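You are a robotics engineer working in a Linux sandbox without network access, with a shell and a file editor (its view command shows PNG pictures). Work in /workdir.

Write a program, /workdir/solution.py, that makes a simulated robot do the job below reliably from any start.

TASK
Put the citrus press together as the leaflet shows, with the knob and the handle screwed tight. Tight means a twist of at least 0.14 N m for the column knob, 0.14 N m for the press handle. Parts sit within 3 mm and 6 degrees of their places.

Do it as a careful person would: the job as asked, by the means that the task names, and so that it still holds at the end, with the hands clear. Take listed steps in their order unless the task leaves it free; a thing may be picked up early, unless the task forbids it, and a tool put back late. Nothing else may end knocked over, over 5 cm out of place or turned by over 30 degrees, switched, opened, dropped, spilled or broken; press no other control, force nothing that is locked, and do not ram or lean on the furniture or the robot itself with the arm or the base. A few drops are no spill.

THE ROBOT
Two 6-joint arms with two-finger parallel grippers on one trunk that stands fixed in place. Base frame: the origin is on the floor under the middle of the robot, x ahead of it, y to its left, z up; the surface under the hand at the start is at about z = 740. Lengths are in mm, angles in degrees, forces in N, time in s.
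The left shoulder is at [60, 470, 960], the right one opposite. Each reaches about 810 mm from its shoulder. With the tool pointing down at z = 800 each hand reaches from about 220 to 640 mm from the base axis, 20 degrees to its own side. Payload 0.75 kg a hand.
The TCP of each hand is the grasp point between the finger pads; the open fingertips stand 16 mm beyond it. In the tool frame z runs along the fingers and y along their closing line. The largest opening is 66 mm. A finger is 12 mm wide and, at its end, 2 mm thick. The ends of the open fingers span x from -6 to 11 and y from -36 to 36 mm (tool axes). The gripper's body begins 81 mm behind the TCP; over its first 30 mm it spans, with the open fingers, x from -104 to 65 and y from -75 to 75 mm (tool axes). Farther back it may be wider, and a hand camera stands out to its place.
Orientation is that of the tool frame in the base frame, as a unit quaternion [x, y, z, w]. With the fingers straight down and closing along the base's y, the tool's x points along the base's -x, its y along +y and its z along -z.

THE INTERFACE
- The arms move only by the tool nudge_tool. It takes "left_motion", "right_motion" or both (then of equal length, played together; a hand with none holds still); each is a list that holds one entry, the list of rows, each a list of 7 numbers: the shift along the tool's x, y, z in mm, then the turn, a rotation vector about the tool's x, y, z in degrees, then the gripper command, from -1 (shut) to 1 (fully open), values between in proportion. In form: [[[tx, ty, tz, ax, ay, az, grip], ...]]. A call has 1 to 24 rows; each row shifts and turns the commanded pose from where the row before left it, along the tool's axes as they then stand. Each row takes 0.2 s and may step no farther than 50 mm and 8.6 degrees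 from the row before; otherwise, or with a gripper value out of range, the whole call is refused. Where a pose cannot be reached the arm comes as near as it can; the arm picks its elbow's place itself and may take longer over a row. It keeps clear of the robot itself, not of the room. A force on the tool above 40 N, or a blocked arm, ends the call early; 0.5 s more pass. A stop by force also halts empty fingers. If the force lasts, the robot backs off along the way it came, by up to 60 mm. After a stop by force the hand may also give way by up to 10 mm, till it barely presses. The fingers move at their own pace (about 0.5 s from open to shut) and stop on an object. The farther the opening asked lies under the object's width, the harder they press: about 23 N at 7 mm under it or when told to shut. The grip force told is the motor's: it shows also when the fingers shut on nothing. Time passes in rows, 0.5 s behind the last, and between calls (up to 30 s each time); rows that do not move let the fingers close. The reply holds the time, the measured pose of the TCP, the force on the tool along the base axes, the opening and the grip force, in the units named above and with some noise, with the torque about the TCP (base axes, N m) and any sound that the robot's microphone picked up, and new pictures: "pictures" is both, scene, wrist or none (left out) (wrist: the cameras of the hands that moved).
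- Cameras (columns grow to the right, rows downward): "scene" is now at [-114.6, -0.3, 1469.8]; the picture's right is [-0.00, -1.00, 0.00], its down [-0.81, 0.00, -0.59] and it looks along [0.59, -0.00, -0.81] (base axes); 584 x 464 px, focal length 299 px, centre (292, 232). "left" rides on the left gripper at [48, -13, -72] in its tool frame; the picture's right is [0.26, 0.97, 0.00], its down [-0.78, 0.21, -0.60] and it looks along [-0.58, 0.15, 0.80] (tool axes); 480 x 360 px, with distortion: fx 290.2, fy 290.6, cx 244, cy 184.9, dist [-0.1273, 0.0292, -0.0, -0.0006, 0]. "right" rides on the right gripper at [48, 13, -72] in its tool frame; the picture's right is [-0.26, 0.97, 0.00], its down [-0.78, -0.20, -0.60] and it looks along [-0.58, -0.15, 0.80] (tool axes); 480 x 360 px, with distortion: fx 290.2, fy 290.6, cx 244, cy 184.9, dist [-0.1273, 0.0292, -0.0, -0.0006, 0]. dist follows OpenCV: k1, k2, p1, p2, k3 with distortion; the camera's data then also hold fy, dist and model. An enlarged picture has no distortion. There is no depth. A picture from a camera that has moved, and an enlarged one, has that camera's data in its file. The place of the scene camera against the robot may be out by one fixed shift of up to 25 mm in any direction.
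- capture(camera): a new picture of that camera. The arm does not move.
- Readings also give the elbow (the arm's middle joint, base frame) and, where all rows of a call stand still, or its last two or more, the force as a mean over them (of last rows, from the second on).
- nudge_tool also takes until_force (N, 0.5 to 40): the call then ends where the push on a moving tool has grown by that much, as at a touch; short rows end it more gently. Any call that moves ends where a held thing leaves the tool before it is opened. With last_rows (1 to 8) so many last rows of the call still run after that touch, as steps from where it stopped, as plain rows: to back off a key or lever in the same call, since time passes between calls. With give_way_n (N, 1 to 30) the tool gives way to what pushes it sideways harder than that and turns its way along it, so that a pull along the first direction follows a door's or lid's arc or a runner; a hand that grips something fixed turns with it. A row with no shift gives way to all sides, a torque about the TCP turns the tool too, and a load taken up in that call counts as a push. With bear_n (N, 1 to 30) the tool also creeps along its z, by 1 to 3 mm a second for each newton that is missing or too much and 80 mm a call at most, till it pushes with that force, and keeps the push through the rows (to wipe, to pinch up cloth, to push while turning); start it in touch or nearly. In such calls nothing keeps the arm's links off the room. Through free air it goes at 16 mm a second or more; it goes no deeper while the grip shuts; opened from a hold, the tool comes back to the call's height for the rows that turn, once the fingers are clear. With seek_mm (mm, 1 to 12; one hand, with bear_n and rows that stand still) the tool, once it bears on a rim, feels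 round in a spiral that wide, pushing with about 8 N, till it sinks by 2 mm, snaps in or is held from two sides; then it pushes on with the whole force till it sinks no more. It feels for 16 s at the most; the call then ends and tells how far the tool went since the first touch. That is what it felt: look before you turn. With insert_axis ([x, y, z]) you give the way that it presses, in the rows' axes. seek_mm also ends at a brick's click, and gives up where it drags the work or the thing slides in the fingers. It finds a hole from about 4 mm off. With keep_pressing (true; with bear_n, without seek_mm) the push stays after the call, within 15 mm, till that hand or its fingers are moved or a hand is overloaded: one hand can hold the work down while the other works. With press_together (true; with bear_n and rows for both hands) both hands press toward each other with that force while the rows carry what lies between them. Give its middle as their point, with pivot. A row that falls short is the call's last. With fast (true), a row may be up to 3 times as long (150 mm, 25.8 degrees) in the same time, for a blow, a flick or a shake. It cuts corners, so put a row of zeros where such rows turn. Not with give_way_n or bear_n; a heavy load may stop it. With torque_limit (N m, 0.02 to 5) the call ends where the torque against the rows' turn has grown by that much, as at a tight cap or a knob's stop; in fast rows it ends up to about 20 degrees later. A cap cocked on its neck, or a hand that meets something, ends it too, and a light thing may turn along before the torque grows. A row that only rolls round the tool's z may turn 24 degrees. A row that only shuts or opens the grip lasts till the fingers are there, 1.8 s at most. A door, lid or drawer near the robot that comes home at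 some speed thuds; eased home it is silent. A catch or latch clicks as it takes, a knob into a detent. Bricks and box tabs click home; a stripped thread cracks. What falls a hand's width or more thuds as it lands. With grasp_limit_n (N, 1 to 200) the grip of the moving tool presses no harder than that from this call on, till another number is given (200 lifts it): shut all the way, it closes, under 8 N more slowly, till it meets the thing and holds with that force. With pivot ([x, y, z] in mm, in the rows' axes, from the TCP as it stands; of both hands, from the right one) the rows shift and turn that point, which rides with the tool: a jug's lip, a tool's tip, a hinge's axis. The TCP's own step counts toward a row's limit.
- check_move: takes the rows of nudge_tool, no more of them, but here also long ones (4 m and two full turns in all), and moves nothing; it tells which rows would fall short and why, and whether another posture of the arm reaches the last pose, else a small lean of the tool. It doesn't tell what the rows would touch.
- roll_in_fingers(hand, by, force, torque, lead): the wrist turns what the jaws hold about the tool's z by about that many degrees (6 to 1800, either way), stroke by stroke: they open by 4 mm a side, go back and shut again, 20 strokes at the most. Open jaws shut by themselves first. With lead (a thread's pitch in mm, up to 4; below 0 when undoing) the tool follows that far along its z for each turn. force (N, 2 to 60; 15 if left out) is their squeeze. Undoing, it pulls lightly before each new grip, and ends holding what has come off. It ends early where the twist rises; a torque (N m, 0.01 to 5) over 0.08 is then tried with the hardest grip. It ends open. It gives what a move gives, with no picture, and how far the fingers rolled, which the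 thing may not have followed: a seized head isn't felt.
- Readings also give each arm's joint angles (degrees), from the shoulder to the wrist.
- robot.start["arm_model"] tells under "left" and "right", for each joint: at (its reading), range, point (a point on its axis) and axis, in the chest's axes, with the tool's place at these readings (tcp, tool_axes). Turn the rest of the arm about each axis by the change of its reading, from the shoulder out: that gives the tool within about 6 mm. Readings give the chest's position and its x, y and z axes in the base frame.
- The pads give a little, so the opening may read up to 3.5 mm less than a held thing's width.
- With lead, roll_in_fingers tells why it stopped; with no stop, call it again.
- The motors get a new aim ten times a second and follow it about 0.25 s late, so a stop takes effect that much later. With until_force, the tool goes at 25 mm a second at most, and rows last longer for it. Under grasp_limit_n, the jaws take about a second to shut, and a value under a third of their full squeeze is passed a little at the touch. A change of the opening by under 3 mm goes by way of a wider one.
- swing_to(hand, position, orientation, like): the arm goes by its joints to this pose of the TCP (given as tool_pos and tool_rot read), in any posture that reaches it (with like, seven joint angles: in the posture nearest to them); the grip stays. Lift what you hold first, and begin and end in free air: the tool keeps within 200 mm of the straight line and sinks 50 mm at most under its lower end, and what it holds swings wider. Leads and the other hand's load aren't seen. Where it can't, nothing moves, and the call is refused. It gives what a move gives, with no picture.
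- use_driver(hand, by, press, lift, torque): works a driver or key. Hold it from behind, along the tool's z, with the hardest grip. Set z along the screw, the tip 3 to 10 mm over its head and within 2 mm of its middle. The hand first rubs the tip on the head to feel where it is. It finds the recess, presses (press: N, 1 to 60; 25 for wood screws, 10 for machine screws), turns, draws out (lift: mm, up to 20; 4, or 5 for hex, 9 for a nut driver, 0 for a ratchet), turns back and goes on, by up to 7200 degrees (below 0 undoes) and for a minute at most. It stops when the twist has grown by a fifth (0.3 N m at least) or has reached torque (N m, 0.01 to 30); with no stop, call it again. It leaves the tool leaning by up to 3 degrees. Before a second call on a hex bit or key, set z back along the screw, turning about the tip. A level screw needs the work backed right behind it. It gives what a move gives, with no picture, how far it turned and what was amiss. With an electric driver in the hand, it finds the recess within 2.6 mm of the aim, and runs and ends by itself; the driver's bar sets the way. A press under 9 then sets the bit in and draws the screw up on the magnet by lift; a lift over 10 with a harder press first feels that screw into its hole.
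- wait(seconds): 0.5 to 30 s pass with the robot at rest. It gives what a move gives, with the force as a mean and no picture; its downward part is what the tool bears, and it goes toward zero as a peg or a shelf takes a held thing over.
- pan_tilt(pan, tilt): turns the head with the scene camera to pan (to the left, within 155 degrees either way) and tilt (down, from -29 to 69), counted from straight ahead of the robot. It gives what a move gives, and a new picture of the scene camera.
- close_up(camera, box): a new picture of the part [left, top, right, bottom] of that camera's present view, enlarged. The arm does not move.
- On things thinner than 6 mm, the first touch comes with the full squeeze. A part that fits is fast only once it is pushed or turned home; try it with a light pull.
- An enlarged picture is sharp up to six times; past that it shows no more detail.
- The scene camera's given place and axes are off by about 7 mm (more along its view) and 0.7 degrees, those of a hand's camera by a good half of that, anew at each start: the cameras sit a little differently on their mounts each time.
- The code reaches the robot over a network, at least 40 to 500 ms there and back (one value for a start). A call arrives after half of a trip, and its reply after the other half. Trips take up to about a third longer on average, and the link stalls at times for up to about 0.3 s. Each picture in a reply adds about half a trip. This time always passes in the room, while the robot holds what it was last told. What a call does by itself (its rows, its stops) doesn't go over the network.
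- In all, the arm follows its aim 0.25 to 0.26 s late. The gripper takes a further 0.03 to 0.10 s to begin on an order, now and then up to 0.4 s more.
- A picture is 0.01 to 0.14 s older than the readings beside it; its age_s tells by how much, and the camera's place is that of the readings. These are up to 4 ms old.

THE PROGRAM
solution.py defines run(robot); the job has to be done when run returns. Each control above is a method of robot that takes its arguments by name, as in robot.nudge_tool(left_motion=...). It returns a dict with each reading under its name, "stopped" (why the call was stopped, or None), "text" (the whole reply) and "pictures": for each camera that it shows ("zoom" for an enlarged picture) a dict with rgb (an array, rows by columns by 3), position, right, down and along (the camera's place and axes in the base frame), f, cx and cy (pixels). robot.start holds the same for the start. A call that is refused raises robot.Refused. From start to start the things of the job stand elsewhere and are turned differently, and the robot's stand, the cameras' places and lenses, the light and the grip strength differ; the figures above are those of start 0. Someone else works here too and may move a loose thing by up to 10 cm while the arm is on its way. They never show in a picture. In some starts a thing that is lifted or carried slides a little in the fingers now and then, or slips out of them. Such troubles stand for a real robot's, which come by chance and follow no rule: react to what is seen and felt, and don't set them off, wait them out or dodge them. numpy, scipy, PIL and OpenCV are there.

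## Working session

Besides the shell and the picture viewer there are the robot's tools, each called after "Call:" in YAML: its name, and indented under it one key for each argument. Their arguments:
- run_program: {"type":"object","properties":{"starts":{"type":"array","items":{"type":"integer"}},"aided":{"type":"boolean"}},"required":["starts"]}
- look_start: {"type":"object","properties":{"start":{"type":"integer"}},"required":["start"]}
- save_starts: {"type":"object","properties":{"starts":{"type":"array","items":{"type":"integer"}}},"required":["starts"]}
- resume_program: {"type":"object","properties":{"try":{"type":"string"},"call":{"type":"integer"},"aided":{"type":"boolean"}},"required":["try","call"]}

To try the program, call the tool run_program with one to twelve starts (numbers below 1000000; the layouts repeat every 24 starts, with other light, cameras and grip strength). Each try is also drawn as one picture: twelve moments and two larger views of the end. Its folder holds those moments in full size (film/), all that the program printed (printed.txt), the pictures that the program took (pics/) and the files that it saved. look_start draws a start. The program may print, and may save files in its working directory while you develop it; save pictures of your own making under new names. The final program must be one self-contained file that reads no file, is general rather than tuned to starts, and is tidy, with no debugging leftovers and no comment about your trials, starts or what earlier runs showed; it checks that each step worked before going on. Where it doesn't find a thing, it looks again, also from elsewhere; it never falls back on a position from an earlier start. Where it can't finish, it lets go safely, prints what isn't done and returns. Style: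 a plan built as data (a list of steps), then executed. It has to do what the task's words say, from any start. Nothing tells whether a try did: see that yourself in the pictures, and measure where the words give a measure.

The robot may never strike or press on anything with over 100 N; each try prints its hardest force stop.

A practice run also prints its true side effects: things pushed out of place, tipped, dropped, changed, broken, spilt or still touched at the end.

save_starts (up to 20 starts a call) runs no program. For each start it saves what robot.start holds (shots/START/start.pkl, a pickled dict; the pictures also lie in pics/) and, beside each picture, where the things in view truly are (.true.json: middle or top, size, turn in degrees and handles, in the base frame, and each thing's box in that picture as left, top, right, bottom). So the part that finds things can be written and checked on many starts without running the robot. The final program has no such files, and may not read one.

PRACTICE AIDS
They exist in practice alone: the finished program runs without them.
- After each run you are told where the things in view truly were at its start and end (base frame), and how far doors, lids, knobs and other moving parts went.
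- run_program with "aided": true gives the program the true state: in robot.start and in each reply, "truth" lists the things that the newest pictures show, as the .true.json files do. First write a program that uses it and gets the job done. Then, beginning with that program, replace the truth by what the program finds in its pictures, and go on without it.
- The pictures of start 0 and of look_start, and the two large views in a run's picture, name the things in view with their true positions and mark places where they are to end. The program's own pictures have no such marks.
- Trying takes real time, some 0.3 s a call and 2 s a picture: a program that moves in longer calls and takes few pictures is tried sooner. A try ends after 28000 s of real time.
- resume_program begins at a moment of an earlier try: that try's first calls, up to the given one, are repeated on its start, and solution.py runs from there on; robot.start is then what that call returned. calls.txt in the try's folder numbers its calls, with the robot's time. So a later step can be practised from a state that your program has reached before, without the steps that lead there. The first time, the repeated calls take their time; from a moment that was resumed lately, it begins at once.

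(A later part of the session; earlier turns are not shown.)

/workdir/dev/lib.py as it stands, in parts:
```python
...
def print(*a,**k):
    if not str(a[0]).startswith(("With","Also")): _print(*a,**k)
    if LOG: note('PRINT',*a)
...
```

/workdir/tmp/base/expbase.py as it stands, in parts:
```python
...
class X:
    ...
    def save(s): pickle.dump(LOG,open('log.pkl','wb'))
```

```bash
cd /workdir && cat src/20_view.py && sed -n 1,140p src/60_bench.py
```

```text
# ---------------------------------------------------------------- pictures

class View:
    """One picture with its lens and the pose of its camera."""

    def __init__(self, picture):
        self.rgb = picture["rgb"]
        self.size = np.array(self.rgb.shape[1::-1])
        self.told = from_axes([picture[k] for k in ("right", "down", "along")], picture["position"])
        self.pose = self.told
        self.focal = np.array([picture["f"], picture.get("fy", picture["f"])])
        self.centre = np.array([picture["cx"], picture["cy"]]) - 0.5
        self.dist = np.array(picture.get("dist", np.zeros(5)), float)
        self.side = None        # the hand that carries the camera, if any
        self.hands = {}         # side -> (joint readings, finger gap) when it was taken
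        self.frames = {}        # side -> poses of the elbow, the wrist and the tool then

    @property
    def eye(self):
        return self.pose[:3, 3]

    @cached_property
    def light(self):
        """The picture with its gamma undone, so that a blurred edge stays in its place."""
        return blur((self.rgb / 255.0) ** 2.2, 0.7)

    @cached_property
    def slopes(self):
        """Slopes of the brightness to the right and downward, for each colour."""
        return [cv2.Sobel(self.light, -1, *order, scale=1 / 8) for order in ((1, 0), (0, 1))]

    def pixels(self, local):
        """Pixels of points given in the camera's own axes."""
        depth = np.maximum(local[..., 2], 1e-3)
        x, y = local[..., 0] / depth, local[..., 1] / depth
        if self.dist.any():
            k1, k2, p1, p2, _ = self.dist
            r2 = np.minimum(x * x + y * y, 2.0)
            gain = 1 + k1 * r2 + k2 * r2 * r2 + 2 * (p1 * y + p2 * x)
            x, y = gain * x + p2 * r2, gain * y + p1 * r2
        return np.stack([x, y], -1) * self.focal + self.centre

    def project(self, points):
        return self.pixels((np.asarray(points, float) - self.eye) @ self.pose[:3, :3])

    def inside(self, pixels, border=2):
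        within = (pixels >= border) & (pixels < self.size - 1 - border)
        return within[..., 0] & within[..., 1]

    def sample(self, image, pixels):
        pixels = np.asarray(pixels, np.float32)
        return cv2.remap(image, pixels[..., 0], pixels[..., 1], cv2.INTER_LINEAR,
                         borderMode=cv2.BORDER_REPLICATE)

    def on_level(self, pixel, z):
        """The point at height z that an undistorted picture shows at this pixel."""
        return meet_level(self.pose, np.append((pixel - self.centre) / self.focal, 1), z)


def meet_level(camera, rays, z):
    """Where rays, given in a camera's axes, meet the level z."""
    d = rays @ camera[:3, :3].T
    return camera[:3, 3] + d * (z - camera[2, 3]) / d[..., 2:]


def log_colour(rgb):
    return np.log(rgb.astype(np.float32) + 6)


def chroma(colour):
    return colour[..., :2] - colour[..., 1:]


def blur(image, sigma):
    return cv2.GaussianBlur(np.asarray(image, np.float32), (0, 0), sigma)


# ---------------------------------------------------------------- calibration

WORK_AREA = ((190, 790), (-600, 690))       # x and y range that the arms can serve


class TableMap:
    """The veins of the table top as the scene camera sees them, laid out flat."""

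    def __init__(self, views, step):
        self.step, self.camera = step, views[0].pose
        x, y = np.meshgrid(*[np.arange(*span, step) for span in WORK_AREA], indexing="ij")
        self.grid = np.stack([x, y, np.full(x.shape, TABLE)], -1)
        colour, seen = np.zeros(self.grid.shape, np.float32), np.zeros(x.shape, bool)
        for view in views:
            flat, shown = self.flatten(view)
            both = shown & seen
            if both.any():
                flat += np.median(colour[both] - flat[both], axis=0)
            colour[shown & ~seen] = flat[shown & ~seen]
            seen |= shown
        self.veins, self.bare = self.find_veins(colour, seen, seen)

    def flatten(self, view):
        local = (self.grid - view.eye) @ view.pose[:3, :3]
        pixels = view.pixels(local)
        shown = view.inside(pixels) & (local[..., 2] > 30)
        if view.side:
            shown &= np.linalg.norm(local, axis=-1) < min(600, 3.5 * (view.eye[2] - TABLE))
        return view.sample(blur(log_colour(view.rgb), self.step / 3), pixels), shown

    def find_veins(self, colour, shown, likely):
        """Fine contrast of the cells that have the table's colour, and which cells those are."""
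        light = colour.mean(-1)
        top = colour[likely & (light >= np.percentile(light[likely], 55))]
        top = np.median(top, axis=0)
        bare = shown & (np.abs(chroma(colour - top)).max(-1) < 0.12) & (light > top.mean() - 0.6)
        bare = cv2.erode(bare.astype(np.uint8), np.ones((int(8 / self.step),) * 2)).astype(np.float32)
        fine, broad = (blur(light * bare, s / self.step) / (blur(bare, s / self.step) + 1e-6)
                       for s in (self.step, 7.5))
        return np.clip((fine - broad) * bare, -0.08, 0.08), bare

    def match(self, view, patch, search, tolerance):
        """Rays of a hand picture and of the scene camera to the same veins, with their weights."""
        colour, shown = self.flatten(view)
        likely = shown & (self.bare > 0)
        if likely.sum() < 400:
            return None
        veins, bare = self.find_veins(colour, shown, likely)
        half, reach = int(patch / 2 / self.step), int(search / self.step)
        marks, masks = (sliding_window_view(image, (2 * half + 1,) * 2)[::half, ::half] for image in (veins, bare))
        rich = (masks.mean((2, 3)) > 0.6) & (marks.std((2, 3)) > 0.004)
        if rich.sum() < 10:
            return None
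        marks, masks = marks[rich][:, ::-1, ::-1], masks[rich][:, ::-1, ::-1]
        near = sliding_window_view(np.pad(self.veins, reach), (2 * (half + reach) + 1,) * 2)[::half, ::half][rich]
        power = fftconvolve(near * near, masks, "valid", (1, 2)).clip(0) + 1e-3
        likes = fftconvolve(near, marks, "valid", (1, 2)) / np.sqrt(power * (marks ** 2).sum((1, 2), keepdims=True))
        found = []
        for like, here in zip(likes, self.grid[tuple(half * (np.argwhere(rich).T + 1))]):
            a, b = np.unravel_index(like.argmax(), like.shape)
            if like[a, b] < 0.6 or min(a, b) == 0 or max(a, b) == 2 * reach:
                continue
            w = like[a - 1:a + 2, b - 1:b + 2]
            mixed = (w[0, 2] + w[2, 0] - w[0, 0] - w[2, 2]) / 4
            sharp = np.array([[2 * w[1, 1] - w[0, 1] - w[2, 1], mixed], [mixed, 2 * w[1, 1] - w[1, 0] - w[1, 2]]])
            if np.linalg.eigvalsh(sharp)[0] > 0.01:
                peak = np.linalg.solve(sharp, [w[2, 1] - w[0, 1], w[1, 2] - w[1, 0]]) / 2 + [a, b] - reach
                weight = np.linalg.cholesky(sharp / (1.1 - like[a, b])).T / self.step
                found.append((here, here + [*peak * self.step, 0], weight))
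        if len(found) < 10:
            return None
        here, there, weight = map(np.array, zip(*found))
        _, agree = cv2.findHomography(here[:, :2], there[:, :2], cv2.RANSAC, tolerance)
        agree = agree.ravel() > 0
        if agree.sum() < 10:
            return None
        return move(inverse(view.pose), here[agree]), move(inverse(self.camera), there[agree]), weight[agree]


def robust_step(residuals, x, spread, scale):
    """Solve the linearised problem, with outliers weighted down and x held to zero by its spread."""
    r = residuals(x)
    J = np.array([residuals(x + d) - r for d in 0.01 * np.eye(len(x))]) / 0.01
    prior, step = np.diag((0.5 / spread) ** 2), np.zeros(len(x))
    for width in np.geomspace(8 * scale, scale, 10):
        weighted = J / (1 + ((r + step @ J) / width) ** 2)
        step = -np.linalg.solve(weighted @ J.T + prior, weighted @ r + prior @ x)
    return x + step


class Calibration:
    """Errors of the scene camera's pose and, for each arm, of its joint readings, its camera and its foot."""

    SPREAD = np.array([20] * 3 + [1] * 3 + 2 * ([2.5] * 6 + [3.5, 3.5, 6] + [0.4] * 3 + [3, 3, 1.5] + [0.3] * 2))

    def __init__(self, start):
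        self.told_chains, self.told_mounts = {}, {}
        for side in SIDES:
            model = start["arm_model"][side]
            self.told_chains[side] = Chain(model, start["chest position"])
            tool = from_axes(model["tool_axes"], model["tcp"] + np.round(start["chest position"]))
            self.told_mounts[side] = inverse(tool) @ View(start["pictures"][side]).told
        self.assume(np.zeros(len(self.SPREAD)))

    def assume(self, errors):
        self.errors, self.scene = errors, from_twist(errors[:6])
        self.offsets, self.mounts, self.chains = {}, {}, {}
        for side, own in zip(SIDES, errors[6:].reshape(2, -1)):
            self.offsets[side] = own[:6]
            self.mounts[side] = self.told_mounts[side] @ from_twist(own[6:12])
            self.chains[side] = copy.copy(self.told_chains[side])
            self.chains[side].root = self.told_chains[side].root @ from_twist([*own[12:], 0])

    def camera(self, view):
        if view.side is None:
            return view.told @ self.scene
        return self.chains[view.side].tool(view.hands[view.side][0] + self.offsets[view.side]) @ self.mounts[view.side]

    def place(self, view):
        """Note in a view where its camera and the arms truly were."""
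        view.pose = self.camera(view)
        view.frames = {side: self.chains[side].frames(view.hands[side][0] + self.offsets[side]) for side in SIDES}
        return view

    def adjust(self, scene, looks):
        """Make the hand pictures agree with the scene pictures on where the veins lie."""
        for step, patch, search, tolerance in ((3, 66, 75, 7), (1.5, 42, 12, 3), (1.5, 36, 5, 1.5)):
            for view in scene + looks:
                self.place(view)
            table = TableMap(scene, step)
            pairs = [(view, table.match(view, patch, search, tolerance)) for view in looks]
            pairs = [(view, rays) for view, rays in pairs if rays]

            def gaps(view, rays):
                here = meet_level(self.camera(view), rays[0], TABLE)
                there = meet_level(self.camera(scene[0]), rays[1], TABLE)
                return np.einsum("nij,nj->ni", rays[2], (here - there)[:, :2])

            def residuals(errors):
                self.assume(errors)
                return np.concatenate([gaps(*pair).ravel() for pair in pairs])

            for scale in (2.0, 0.5, 0.25) if pairs else ():
                self.assume(robust_step(residuals, self.errors, self.SPREAD, scale))
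        for view in scene + looks:
            self.place(view)
        good = [view.side for view, rays in pairs if np.median(np.abs(gaps(view, rays))) < 0.3]
        return {side: good.count(side) for side in SIDES}




# ---------------------------------------------------------------- keeping track of the things

CALIBRATION_POSTURES = np.array([
    [13, -13, 141, 32, 34, -19], [16, 20, 95, 0, 82, -81], [53, 23, 98, -31, 87, -81],
    [40, -6, 138, -52, 58, 5], [50, 2, 120, -18, 62, 52], [52, 5, 120, 8, 22, 72],
    [-11, 16, 114, 56, 73, 101], [44, 10, 121, 103, -33, 11], [-8, 0, 140, -109, -50, -148]], float)
UNSEEN = Mesh([box(*WORK_AREA, (0, 105))], 14), shift(z=TABLE)      # where things not yet found may stand
LARGE = ("leaflet", "base")
CLEAR, FAIR = 0.3, 0.4      # the least likeness of a thing that is known to be there, and of one that is sought


def other(side):
    return SIDES[1 - SIDES.index(side)]


class Bench:
    """The robot at its table, and what it knows of the things there."""

    def __init__(self, rig):
        self.rig, self.arms = rig, rig.arms
        self.things, self.table = {}, None
        self.mounted = {}       # the parts that were last brought to their places -> those, in the base's axes
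        self.fell = {}          # the parts that went astray -> the points from which they did
        self.tried = defaultdict(list)      # side and part -> postures from which that hand has gone for it

    def where(self, thing):
        return thing.pose if thing.holder is None else self.arms[thing.holder].pose @ thing.pose

    def middle(self, thing):
        return move(self.where(thing), thing.mesh.middle)

    def held(self, *sides):
        """The thing in the given hand, or in either."""
        return next((thing for thing in self.things.values() if thing.holder in (sides or SIDES)), None)

    def others(self, name):
        return [thing for thing in self.things.values() if thing.name != name]

    def loose(self):
        """The small things that lie about on the table."""
        return [thing for name, thing in self.things.items() if not (thing.holder or name in (*LARGE, *self.mounted))]

    def space(self, side, part=None, extra=()):
        """What stands in one arm's way, when it goes for a part or for nothing."""
        arm = self.arms[other(side)]
        pieces = [(thing.mesh, self.where(thing)) for thing in self.others(part) if thing.holder != side]
        pieces += [*arm_pieces(arm.chain.frames(arm.joints), arm.gap), *extra]
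        return Space(self.arms[side].chain, pieces, self.tried[side, part])

    def route(self, side, goal, extra=()):
        arm = self.arms[side]
        return self.space(side, extra=extra).route(arm.joints, goal, arm.gap, self.held(side))

    def travel(self, side, goal, extra=()):
        """Bring an arm to a posture, round all that is in the way."""
        if np.abs(goal - self.arms[side].joints).max() > 3:
            route = self.route(side, goal, extra)
            if route is None:
                raise Trouble(f"there is no free way for the {side} arm")
            self.arms[side].travel(route)

    def park(self, *sides):
        for side in sides:
            self.travel(side, PARK)

    def viewpoints(self, side, point, elevation, extra, radius):
        """Postures in which a hand's camera sees what lies round a point; a low view goes across the scene camera's."""
        arm = self.arms[side]
        way, rise, distance, roll, offset = (a.ravel() for a in np.meshgrid(
            np.arange(0, 360, 10), elevation + np.array([-12, 0, 12]), (190, 240, 300), (0, 90, 180, 270), (8, 20)))
        frame = shift(*point) @ about("z", way) @ about("y", 90 + rise) @ shift(z=-distance) @ about("z", roll - 90)
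        q, cost = postures_along(arm.chain, [frame @ about("x", -offset) @ inverse(self.rig.calibration.mounts[side])])
        along = np.cos(np.radians(way) - np.arctan2(*(point - self.rig.eye("scene"))[1::-1])) * np.cos(np.radians(rise))
        cost += (((rise - elevation) / 20) ** 2 + (distance / 400) ** 2 + 1.7 * along ** 2)[:, None]
        cost += 0.001 * np.abs(np.nan_to_num(q[0]) - arm.joints).sum(-1) + 0.1 * CHANCE.random(cost.shape)
        space, between = self.space(side, extra=extra), self.space(side)
        for k, turn in zip(*np.unravel_index(cost.argsort(None)[:np.isfinite(cost).sum()], cost.shape)):
            sight = np.linspace(frame[k, :3, 3], point - (radius + 16) * frame[k, :3, 2], 16)
            if between.clearance(sight, 20) > 16 and min(space.room(q[0, k, turn], OPEN, most=30)) >= 30:
                yield q[0, k, turn]

    def watch(self, side, point, elevation, extra=(), radius=39):
        """Bring a hand's camera to see a point from a given elevation; tells whether it could."""
        for posture in itertools.islice(self.viewpoints(side, point, elevation, extra, radius), 0, 11, 10):
            route = self.route(side, posture, [piece for piece in extra if piece is UNSEEN])
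            if route:
                self.arms[side].travel(route)
                self.arms[side].fingers(OPEN)
                return True
        return False

    def find_large(self, wide, scene):
        """Find the table, the leaflet and the base; tells whether the base is there."""
        self.table, self.things = table_outline(scene), {}
        find_all(LARGE, [Clues(wide, self.table)], self.things)
        return "base" in self.things

    def calibrate(self, wide, scene):
        """Let each hand look at the table from many sides; tells whether cameras and arms then agree."""
        looks = []
        for change in (0, 4, -4):
            for side in SIDES:
                for q in CALIBRATION_POSTURES + change:
                    if min(self.space(side, extra=[UNSEEN]).room(q, OPEN, most=30)) >= 30:
                        self.travel(side, q, [UNSEEN])
                        looks.append(self.rig.look(side))
                self.travel(side, PARK, [UNSEEN])
            good = self.rig.calibration.adjust(scene, looks)
            note("calibration", good, len(looks))
            if min(good.values()) >= 6:
                self.rig.calibration.place(wide)
                return True
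        return False

    def get_ready(self):
        """Calibrate and find the base; where that fails, turn the head and begin anew."""
        for pan in (0, 8, -8):
            try:
                for arm in self.arms.values():
                    arm.swing(PARK)
                self.rig.aim_head(pan)
                views = self.rig.look("scene"), self.rig.survey()
                if self.find_large(*views) and self.calibrate(*views) and self.find_large(*views):
                    return True
                print("The base or the table top could not be made out.")
            except (Trouble, ValueError) as trouble:
                print(f"While getting ready: {trouble}.")
        return False

    def carry_along(self, but=()):
        """Take the mounted parts to be in their places on the base."""
        for thing in self.things.values():
            if thing.name in self.mounted and thing.holder is None and thing not in but:
                thing.pose = self.things["base"].pose @ self.mounted[thing.name]

    def survey(self):
        """Look over the table; follow the base, and seek what is no longer where it was or was seen poorly."""
        self.park(*SIDES)
```

```bash
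cd /workdir && cat dev/c9.py; ls runs/040_start129/pics | head -60; sed -n 140,245p src/60_bench.py; cat src/40_fit.py
```

```text
from load import *
import json,lib
def pics(run,start,lo,hi):
    st=pickle.load(open(f'/workdir/shots/{start}/start.pkl','rb')); cal=Calibration(st); scene=[]; looks=[]
    for f in sorted(glob.glob(f'/workdir/runs/{run}/pics/*.png'),key=lambda f:int(os.path.basename(f).split('_')[0])):
        n,kind=os.path.basename(f)[:-4].split('_')
        if not lo<=int(n)<=hi or kind=='scene': continue
        p=json.load(open(f[:-3]+'json')); p['rgb']=cv2.imread(f)[...,::-1].copy(); v=View(p); v.n=int(n); v.hands={s:(PARK,66) for s in SIDES}
        if kind in SIDES:
            Q=cal.told_chains[kind].postures(v.told@inverse(cal.told_mounts[kind])); d=np.abs(wrap(Q[:,None]-CALIBRATION_POSTURES)).max(-1)
            v.side=kind; v.hands[kind]=(Q[d.min(1).argmin()],66); looks.append(v)
        else: scene.append(v)
    return cal,scene,looks
def adjust(self,scene,looks,stages=((3, 66, 75, 7), (1.5, 42, 12, 3), (1.5, 36, 5, 1.5)),talk=True):
    for step, patch, search, tolerance in stages:
        for view in scene + looks: self.place(view)
        table = TableMap(scene, step)
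        pairs = [(view, table.match(view, patch, search, tolerance)) for view in looks]
        if talk: print(step,' '.join(f'{v.side[0]}{len(r[0]) if r else 0}' for v,r in pairs))
        pairs = [(view, rays) for view, rays in pairs if rays]
        def gaps(view, rays):
            here = meet_level(self.camera(view), rays[0], TABLE); there = meet_level(self.camera(scene[0]), rays[1], TABLE)
            return np.einsum("nij,nj->ni", rays[2], (here - there)[:, :2])
        def residuals(errors):
            self.assume(errors); return np.concatenate([gaps(*pair).ravel() for pair in pairs])
        for scale in (2.0, 0.5, 0.25) if pairs else ():
            self.assume(robust_step(residuals, self.errors, self.SPREAD, scale))
        if talk: print('   ',' '.join(f'{v.side[0]}{np.median(np.abs(gaps(v,r))):.2f}' for v,r in pairs)); print('   ',self.errors[:6],self.errors[6:12],self.errors[23:29])
    good = [view.side for view, rays in pairs if np.median(np.abs(gaps(view, rays))) < 0.3]
    return {side: good.count(side) for side in SIDES}
if __name__=='__main__':
    cal,scene,looks=pics('040_start129',129,6,120); print(adjust(cal,scene,looks))
    ims=[cv2.resize(v.rgb[...,::-1],(400,300)) for v in looks[:3]+looks[9:12]+scene]
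    sheet(ims,3,'/workdir/tmp/a.png')
000_left.json
000_left.png
000_right.json
000_right.png
000_scene.json
000_scene.png
003_scene.json
003_scene.png
005_scene.json
005_scene.png
006_zoom.json
006_zoom.png
007_zoom.json
007_zoom.png
008_zoom.json
008_zoom.png
013_left.json
013_left.png
018_left.json
018_left.png
023_left.json
023_left.png
028_left.json
028_left.png
033_left.json
033_left.png
038_left.json
038_left.png
043_left.json
043_left.png
051_left.json
051_left.png
060_left.json
060_left.png
072_right.json
072_right.png
077_right.json
077_right.png
082_right.json
082_right.png
087_right.json
087_right.png
092_right.json
092_right.png
097_right.json
097_right.png
102_right.json
102_right.png
109_right.json
109_right.png
117_right.json
117_right.png
128_left.json
128_left.png
132_left.json
132_left.png
137_left.json
137_left.png
141_left.json
141_left.png
        self.park(*SIDES)
        clues = [Clues(view, self.table) for view in self.rig.survey()]
        base = self.things["base"]
        base.pose = shift(*base.pose[:2, 3], TABLE) @ about("z", heading(base.pose))
        self.carry_along()
        note_before([base])
        score = examine(base, clues, self.others("base"))
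        note("base", round(score, 2), to_twist(inverse(BEFORE["base"]) @ base.pose))
        if score < 0.45:
            found = find("base", clues, [thing for thing in self.others("base") if thing.name not in self.mounted])
            note("found base", round(found.score, 2), found.pose[:2, 3] - base.pose[:2, 3])
            base.pose = found.pose if found.score > score else base.pose
        self.carry_along()
        for thing in self.loose():
            score = examine(copy.copy(thing), clues, self.others(thing.name))
            if score < 0.65 * thing.score:
                note("gone", thing.name, round(score, 2), round(thing.score, 2))
                del self.things[thing.name]
        find_all(LOOKS, clues, self.things)
        for thing in self.loose():
            if thing.name in PARTS and thing.score < 0.68:
                found = find(thing.name, clues, self.others(thing.name))
                note("doubt", thing.name, round(thing.score, 2), round(found.score, 2), self.middle(found) - self.middle(thing))
                self.things[thing.name] = found if found.score > thing.score + 0.04 else thing
        note_survey(self, clues)

    def refit(self, thing, views, spread, starts, reaches=(12, 6, 3, 2)):
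        """Fit a thing to pictures from the best of several poses, and tell how well they then bear it out.

        A held thing keeps the first pose unless another is plainly better, and shows in the first picture too.
        """
        trials = [Thing(thing.name, pose, thing.holder) for pose in starts]
        for trial in trials:
            edges = fit({trial: doubt(self.where(trial), *spread)}, views, self.others(thing.name), reaches)[trial]
            trial.score = likeness(edges)
            if thing.holder and trial is not trials[0]:
                trial.score = min(trial.score, 0.2 + likeness(edges[:1])) - 0.05
        best = max(trials, key=lambda trial: trial.score)
        thing.pose = best.pose
        note_fit(self, [thing], views, "refit", [round(100 * trial.score) for trial in trials])
        return best.score

    def close_up(self, camera, thing):
        return self.rig.look(camera, self.middle(thing), 2.2 * thing.mesh.radius + 50)

    def look_down(self, point, radius=39):
        """A picture from over a point of the table, by the nearer hand if it can."""
        for side in SIDES[::1 if point[1] > 0 else -1]:
            self.park(other(side))
            if self.watch(side, point, 72, [UNSEEN], radius):
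                return [self.rig.look(side, point, 260)]
        return []

    def look_across(self, point, radius):
        """The cameras that show a point from two sides, once a hand has been brought to watch it."""
        able = (side for side in SIDES if self.watch(side, point, 40, [UNSEEN], radius))
        return ["scene", *itertools.islice(able, 1)]

    def settle(self, thing):
        """Settle from two sides how a thing lies, and tell how well the pictures bear that out."""
        self.park(*SIDES)
        views = [self.close_up("scene", thing), *self.look_down(self.middle(thing), thing.mesh.radius)]
        spread = (4, 1, 0.5 if thing.pose[2, 2] > 0.99 else 4, 6)
        spins = about("z", np.array(PARTS[thing.name].spins))
        score = self.refit(thing, views, spread, thing.pose @ spins)
        if score < 0.7:
            found = find(thing.name, [Clues(views[-1], self.table)], self.others(thing.name))
            note("again", thing.name, round(found.score, 2))
            if found.score > CLEAR and np.linalg.norm(self.middle(found) - self.middle(thing)) < 25 + thing.mesh.radius:
                score = self.refit(thing, views, spread, [thing.pose, *found.pose @ spins])
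        return score

    def look_below(self, name, start):
        """Seek a thing that has fallen from a point, and may lie askew on others."""
        self.park(*SIDES)
        point = (start + [*start[:2], TABLE]) / 2
        views = [self.rig.look("scene", point, 400), *map(self.rig.look, self.look_across(point, 80)[1:])]
        thing = find_askew(name, start, [Clues(view, self.table) for view in views], self.others(name))
        note_fit(self, [thing], views, "askew", f"{thing.score:.2f} {self.middle(thing)}")
        return thing

    def search(self, name):
        """What the hands' cameras take for a thing, all over the table."""
        for y, x in itertools.product((0, -200, 200, -400, 400), (380, 580)):
            for view in self.look_down(np.array([x, y, TABLE])):
                thing = find(name, [Clues(view, self.table)], self.others(name))
                note("search", name, x, y, round(thing.score, 2))
                if thing.score > FAIR:
                    yield thing

    def locate(self, name):
        """Find a loose part: where it was last seen, below where it fell, or anywhere on the table."""
        scores = {None: CLEAR}
        if name in self.things:
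            scores[self.things[name]] = self.settle(self.things[name])
        if name in self.fell and max(scores.values()) < 0.6:
            thing = self.look_below(name, self.fell[name])
            if thing.score > max(FAIR, *scores.values()):
                scores[thing] = min(thing.score, self.settle(thing)) - 0.05
        suspects = self.search(name)
        while max(scores.values()) < FAIR and (thing := next(suspects, None)):
            scores[thing] = self.settle(thing)
        self.things[name] = max(scores, key=scores.get)
        if self.things[name] is None:
            del self.things[name]
            raise Trouble(f"the {name} is nowhere to be seen")
# ---------------------------------------------------------------- fitting shapes to pictures

class Edges:
    """A shape's contour points in one view, and the picture's edges found beside them."""

    def __init__(self, view, camera, mesh, pose, screens, reach, count):
        self.seen = inverse(camera) @ pose
        points, along = mesh.contour(view, self.seen, count)
        pixels = view.pixels(move(self.seen, points))
        shown = view.inside(pixels, 4)
        for screen, where in screens:
            back = inverse(where)
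            shown[shown] = ~screen.hides(move(back, camera[:3, 3]), move(back @ pose, points[shown]))
        self.view, self.total = view, len(points)
        self.points, self.pixels = points[shown], pixels[shown]
        self.along = unit(view.pixels(move(self.seen, self.points + 0.1 * along[shown])) - self.pixels)
        self.across = self.along[:, ::-1] * [1, -1]
        self.steps = np.arange(-reach - 1.5, reach + 1.6, 0.5)
        self.strength = np.zeros((len(self.points), len(self.steps)))
        self.found = self.strength + self.steps
        if len(self.points):
            self.search()

    def search(self):
        line = self.pixels[:, None] + self.steps[:, None] * self.across[:, None]
        slope = [sum(self.view.sample(image, line + d * self.along[:, None]) for d in (-1, 0, 1)) / 3
                 for image in self.view.slopes]
        cross, beside = (np.linalg.norm(np.einsum("knsc,nk->nsc", slope, v), axis=-1)
                         for v in (self.across, self.along))
        before, after = np.roll(cross, 1, 1), np.roll(cross, -1, 1)
        peak = (cross > before) & (cross >= after) & (cross > 2 * beside) & self.view.inside(line)
        peak[:, [0, -1]] = False
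        faint = 0.07 * self.view.sample(self.view.light, line).mean(-1) + 0.002
        self.strength = peak * cross ** 2 / (cross ** 2 + faint ** 2)
        self.found += peak * 0.25 * (after - before) / np.maximum(2 * cross - before - after, 1e-9)

    def offsets(self, local):
        """How far the points, given in the camera's axes, have come from where they were sampled."""
        return ((self.view.pixels(local) - self.pixels) * self.across).sum(-1)

    def pull(self, offsets, width):
        """Each point's distance to the edges near it, and the trust that this deserves."""
        gap = self.found - offsets[:, None]
        vote = self.strength ** 2 * np.exp(-0.5 * (gap / width) ** 2)
        total = vote.sum(1)
        return (vote * gap).sum(1) / (total + 1e-9), total / (total + 0.15)

    def support(self, width=1.0):
        """For each point, how clearly the picture has an edge right there."""
        return (self.strength * np.exp(-0.5 * (self.found / width) ** 2)).max(1)


@dataclass(eq=False)
class Thing:
    """A shape and its pose: in the base frame, or in the tool frame of the arm that holds it."""

    name: str
    pose: np.ndarray
    holder: str = None
    score: float = 0.0      # how well the pictures bore it out when it was found

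    @property
    def mesh(self):
        return SHAPES[self.name]

    def frame(self, view):
        return np.eye(4) if self.holder is None else view.frames[self.holder][2]

    def where(self, view):
        return self.frame(view) @ self.pose


def screens(view, things):
    """Meshes and poses of all that may hide something in this view."""
    found = [(thing.mesh, thing.where(view)) for thing in things]
    for side, frames in view.frames.items():
        found += arm_pieces(frames, view.hands[side][1])[:2 if side == view.side else 4]
    return found


def doubt(pose, aside, up, lean, turn):
    """How far a pose may be off, sideways and upward in the room, as a matrix that gives twists."""
    return np.kron(np.eye(2), pose[:3, :3].T) @ np.diag([aside, aside, up, lean, lean, turn])


def fit(doubts, views, others=(), reaches=(8, 4, 2), count=400):
    """Move things, each as far as its doubt allows, till their contours lie on the pictures' edges.

    Each camera may give a little too, so that what one picture shows side by side is measured
    more finely than the calibration would allow. Returns each thing's edges in each view.
    """
    things = list(doubts)
    cameras = [view.pose for view in views]
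    give = [np.diag([1.0] * 3 + [0.15] * 3 if view.side else [1.0] * 3 + [0.03] * 3) for view in views]
    prior = 4 * np.linalg.inv(block_diag(*[d @ d.T for d in [*doubts.values(), *give]]))
    anchors = inverse(np.array([thing.pose for thing in things] + cameras))
    probes = np.array([from_twist(d) for d in 0.01 * np.eye(6)])

    def find_edges(reach):
        return {(i, j): Edges(view, cameras[j], thing.mesh, thing.where(view),
                              screens(view, {*things, *others} - {thing}), reach, count)
                for i, thing in enumerate(things) for j, view in enumerate(views)}

    for reach in reaches:
        found = {key: edges for key, edges in find_edges(reach).items() if len(edges.points)}
        for width in np.geomspace(0.7 * reach, max(0.6, 0.2 * reach), 5):
            known = prior.copy()
            drive = -prior @ to_twist(anchors @ [*[thing.pose for thing in things], *cameras]).ravel()
            for (i, j), edges in found.items():
                seen = inverse(cameras[j]) @ things[i].where(views[j])
                varied = np.concatenate([[seen], seen @ probes, inverse(probes) @ seen])
                offsets = edges.offsets(move(varied, edges.points))
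                gap, trust = edges.pull(offsets[0], width)
                slope = (offsets[1:] - offsets[0]) / 0.01
                weighted = slope * trust / (0.7 + 0.5 * width) ** 2
                index = np.r_[6 * i + np.arange(6), 6 * (len(things) + j) + np.arange(6)]
                known[np.ix_(index, index)] += weighted @ slope.T
                drive[index] += weighted @ gap
            steps = [from_twist(step) for step in np.linalg.solve(known, drive).reshape(-1, 6)]
            for thing, step in zip(things, steps):
                thing.pose = thing.pose @ step
            cameras = [camera @ step for camera, step in zip(cameras, steps[len(things):])]
    found = find_edges(reaches[-1])
    return {thing: [found[i, j] for j in range(len(views))] for i, thing in enumerate(things)}
```

```bash
cd /workdir && python3 - <<'E'
import glob
from PIL import Image
fs=sorted(glob.glob('runs/040_start129/pics/*right*.png'))[:10]
print(fs)
W=Image.new('RGB',(480*4,360*3))
for k,f in enumerate(fs):
    W.paste(Image.open(f),(480*(k%4),360*(k//4)))
fs=sorted(glob.glob('runs/040_start129/pics/*scene*.png'))
W.paste(Image.open(fs[2]).resize((480,360)),(480*2,720))
fs=sorted(glob.glob('runs/040_start129/pics/*left*.png'))
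W.paste(Image.open(fs[2]).resize((480,360)),(480*3,720))
W.save('tmp/r129_all.png')
E
```

```text
['runs/040_start129/pics/000_right.png', 'runs/040_start129/pics/072_right.png', 'runs/040_start129/pics/077_right.png', 'runs/040_start129/pics/082_right.png', 'runs/040_start129/pics/087_right.png', 'runs/040_start129/pics/092_right.png', 'runs/040_start129/pics/097_right.png', 'runs/040_start129/pics/102_right.png', 'runs/040_start129/pics/109_right.png', 'runs/040_start129/pics/117_right.png']
```

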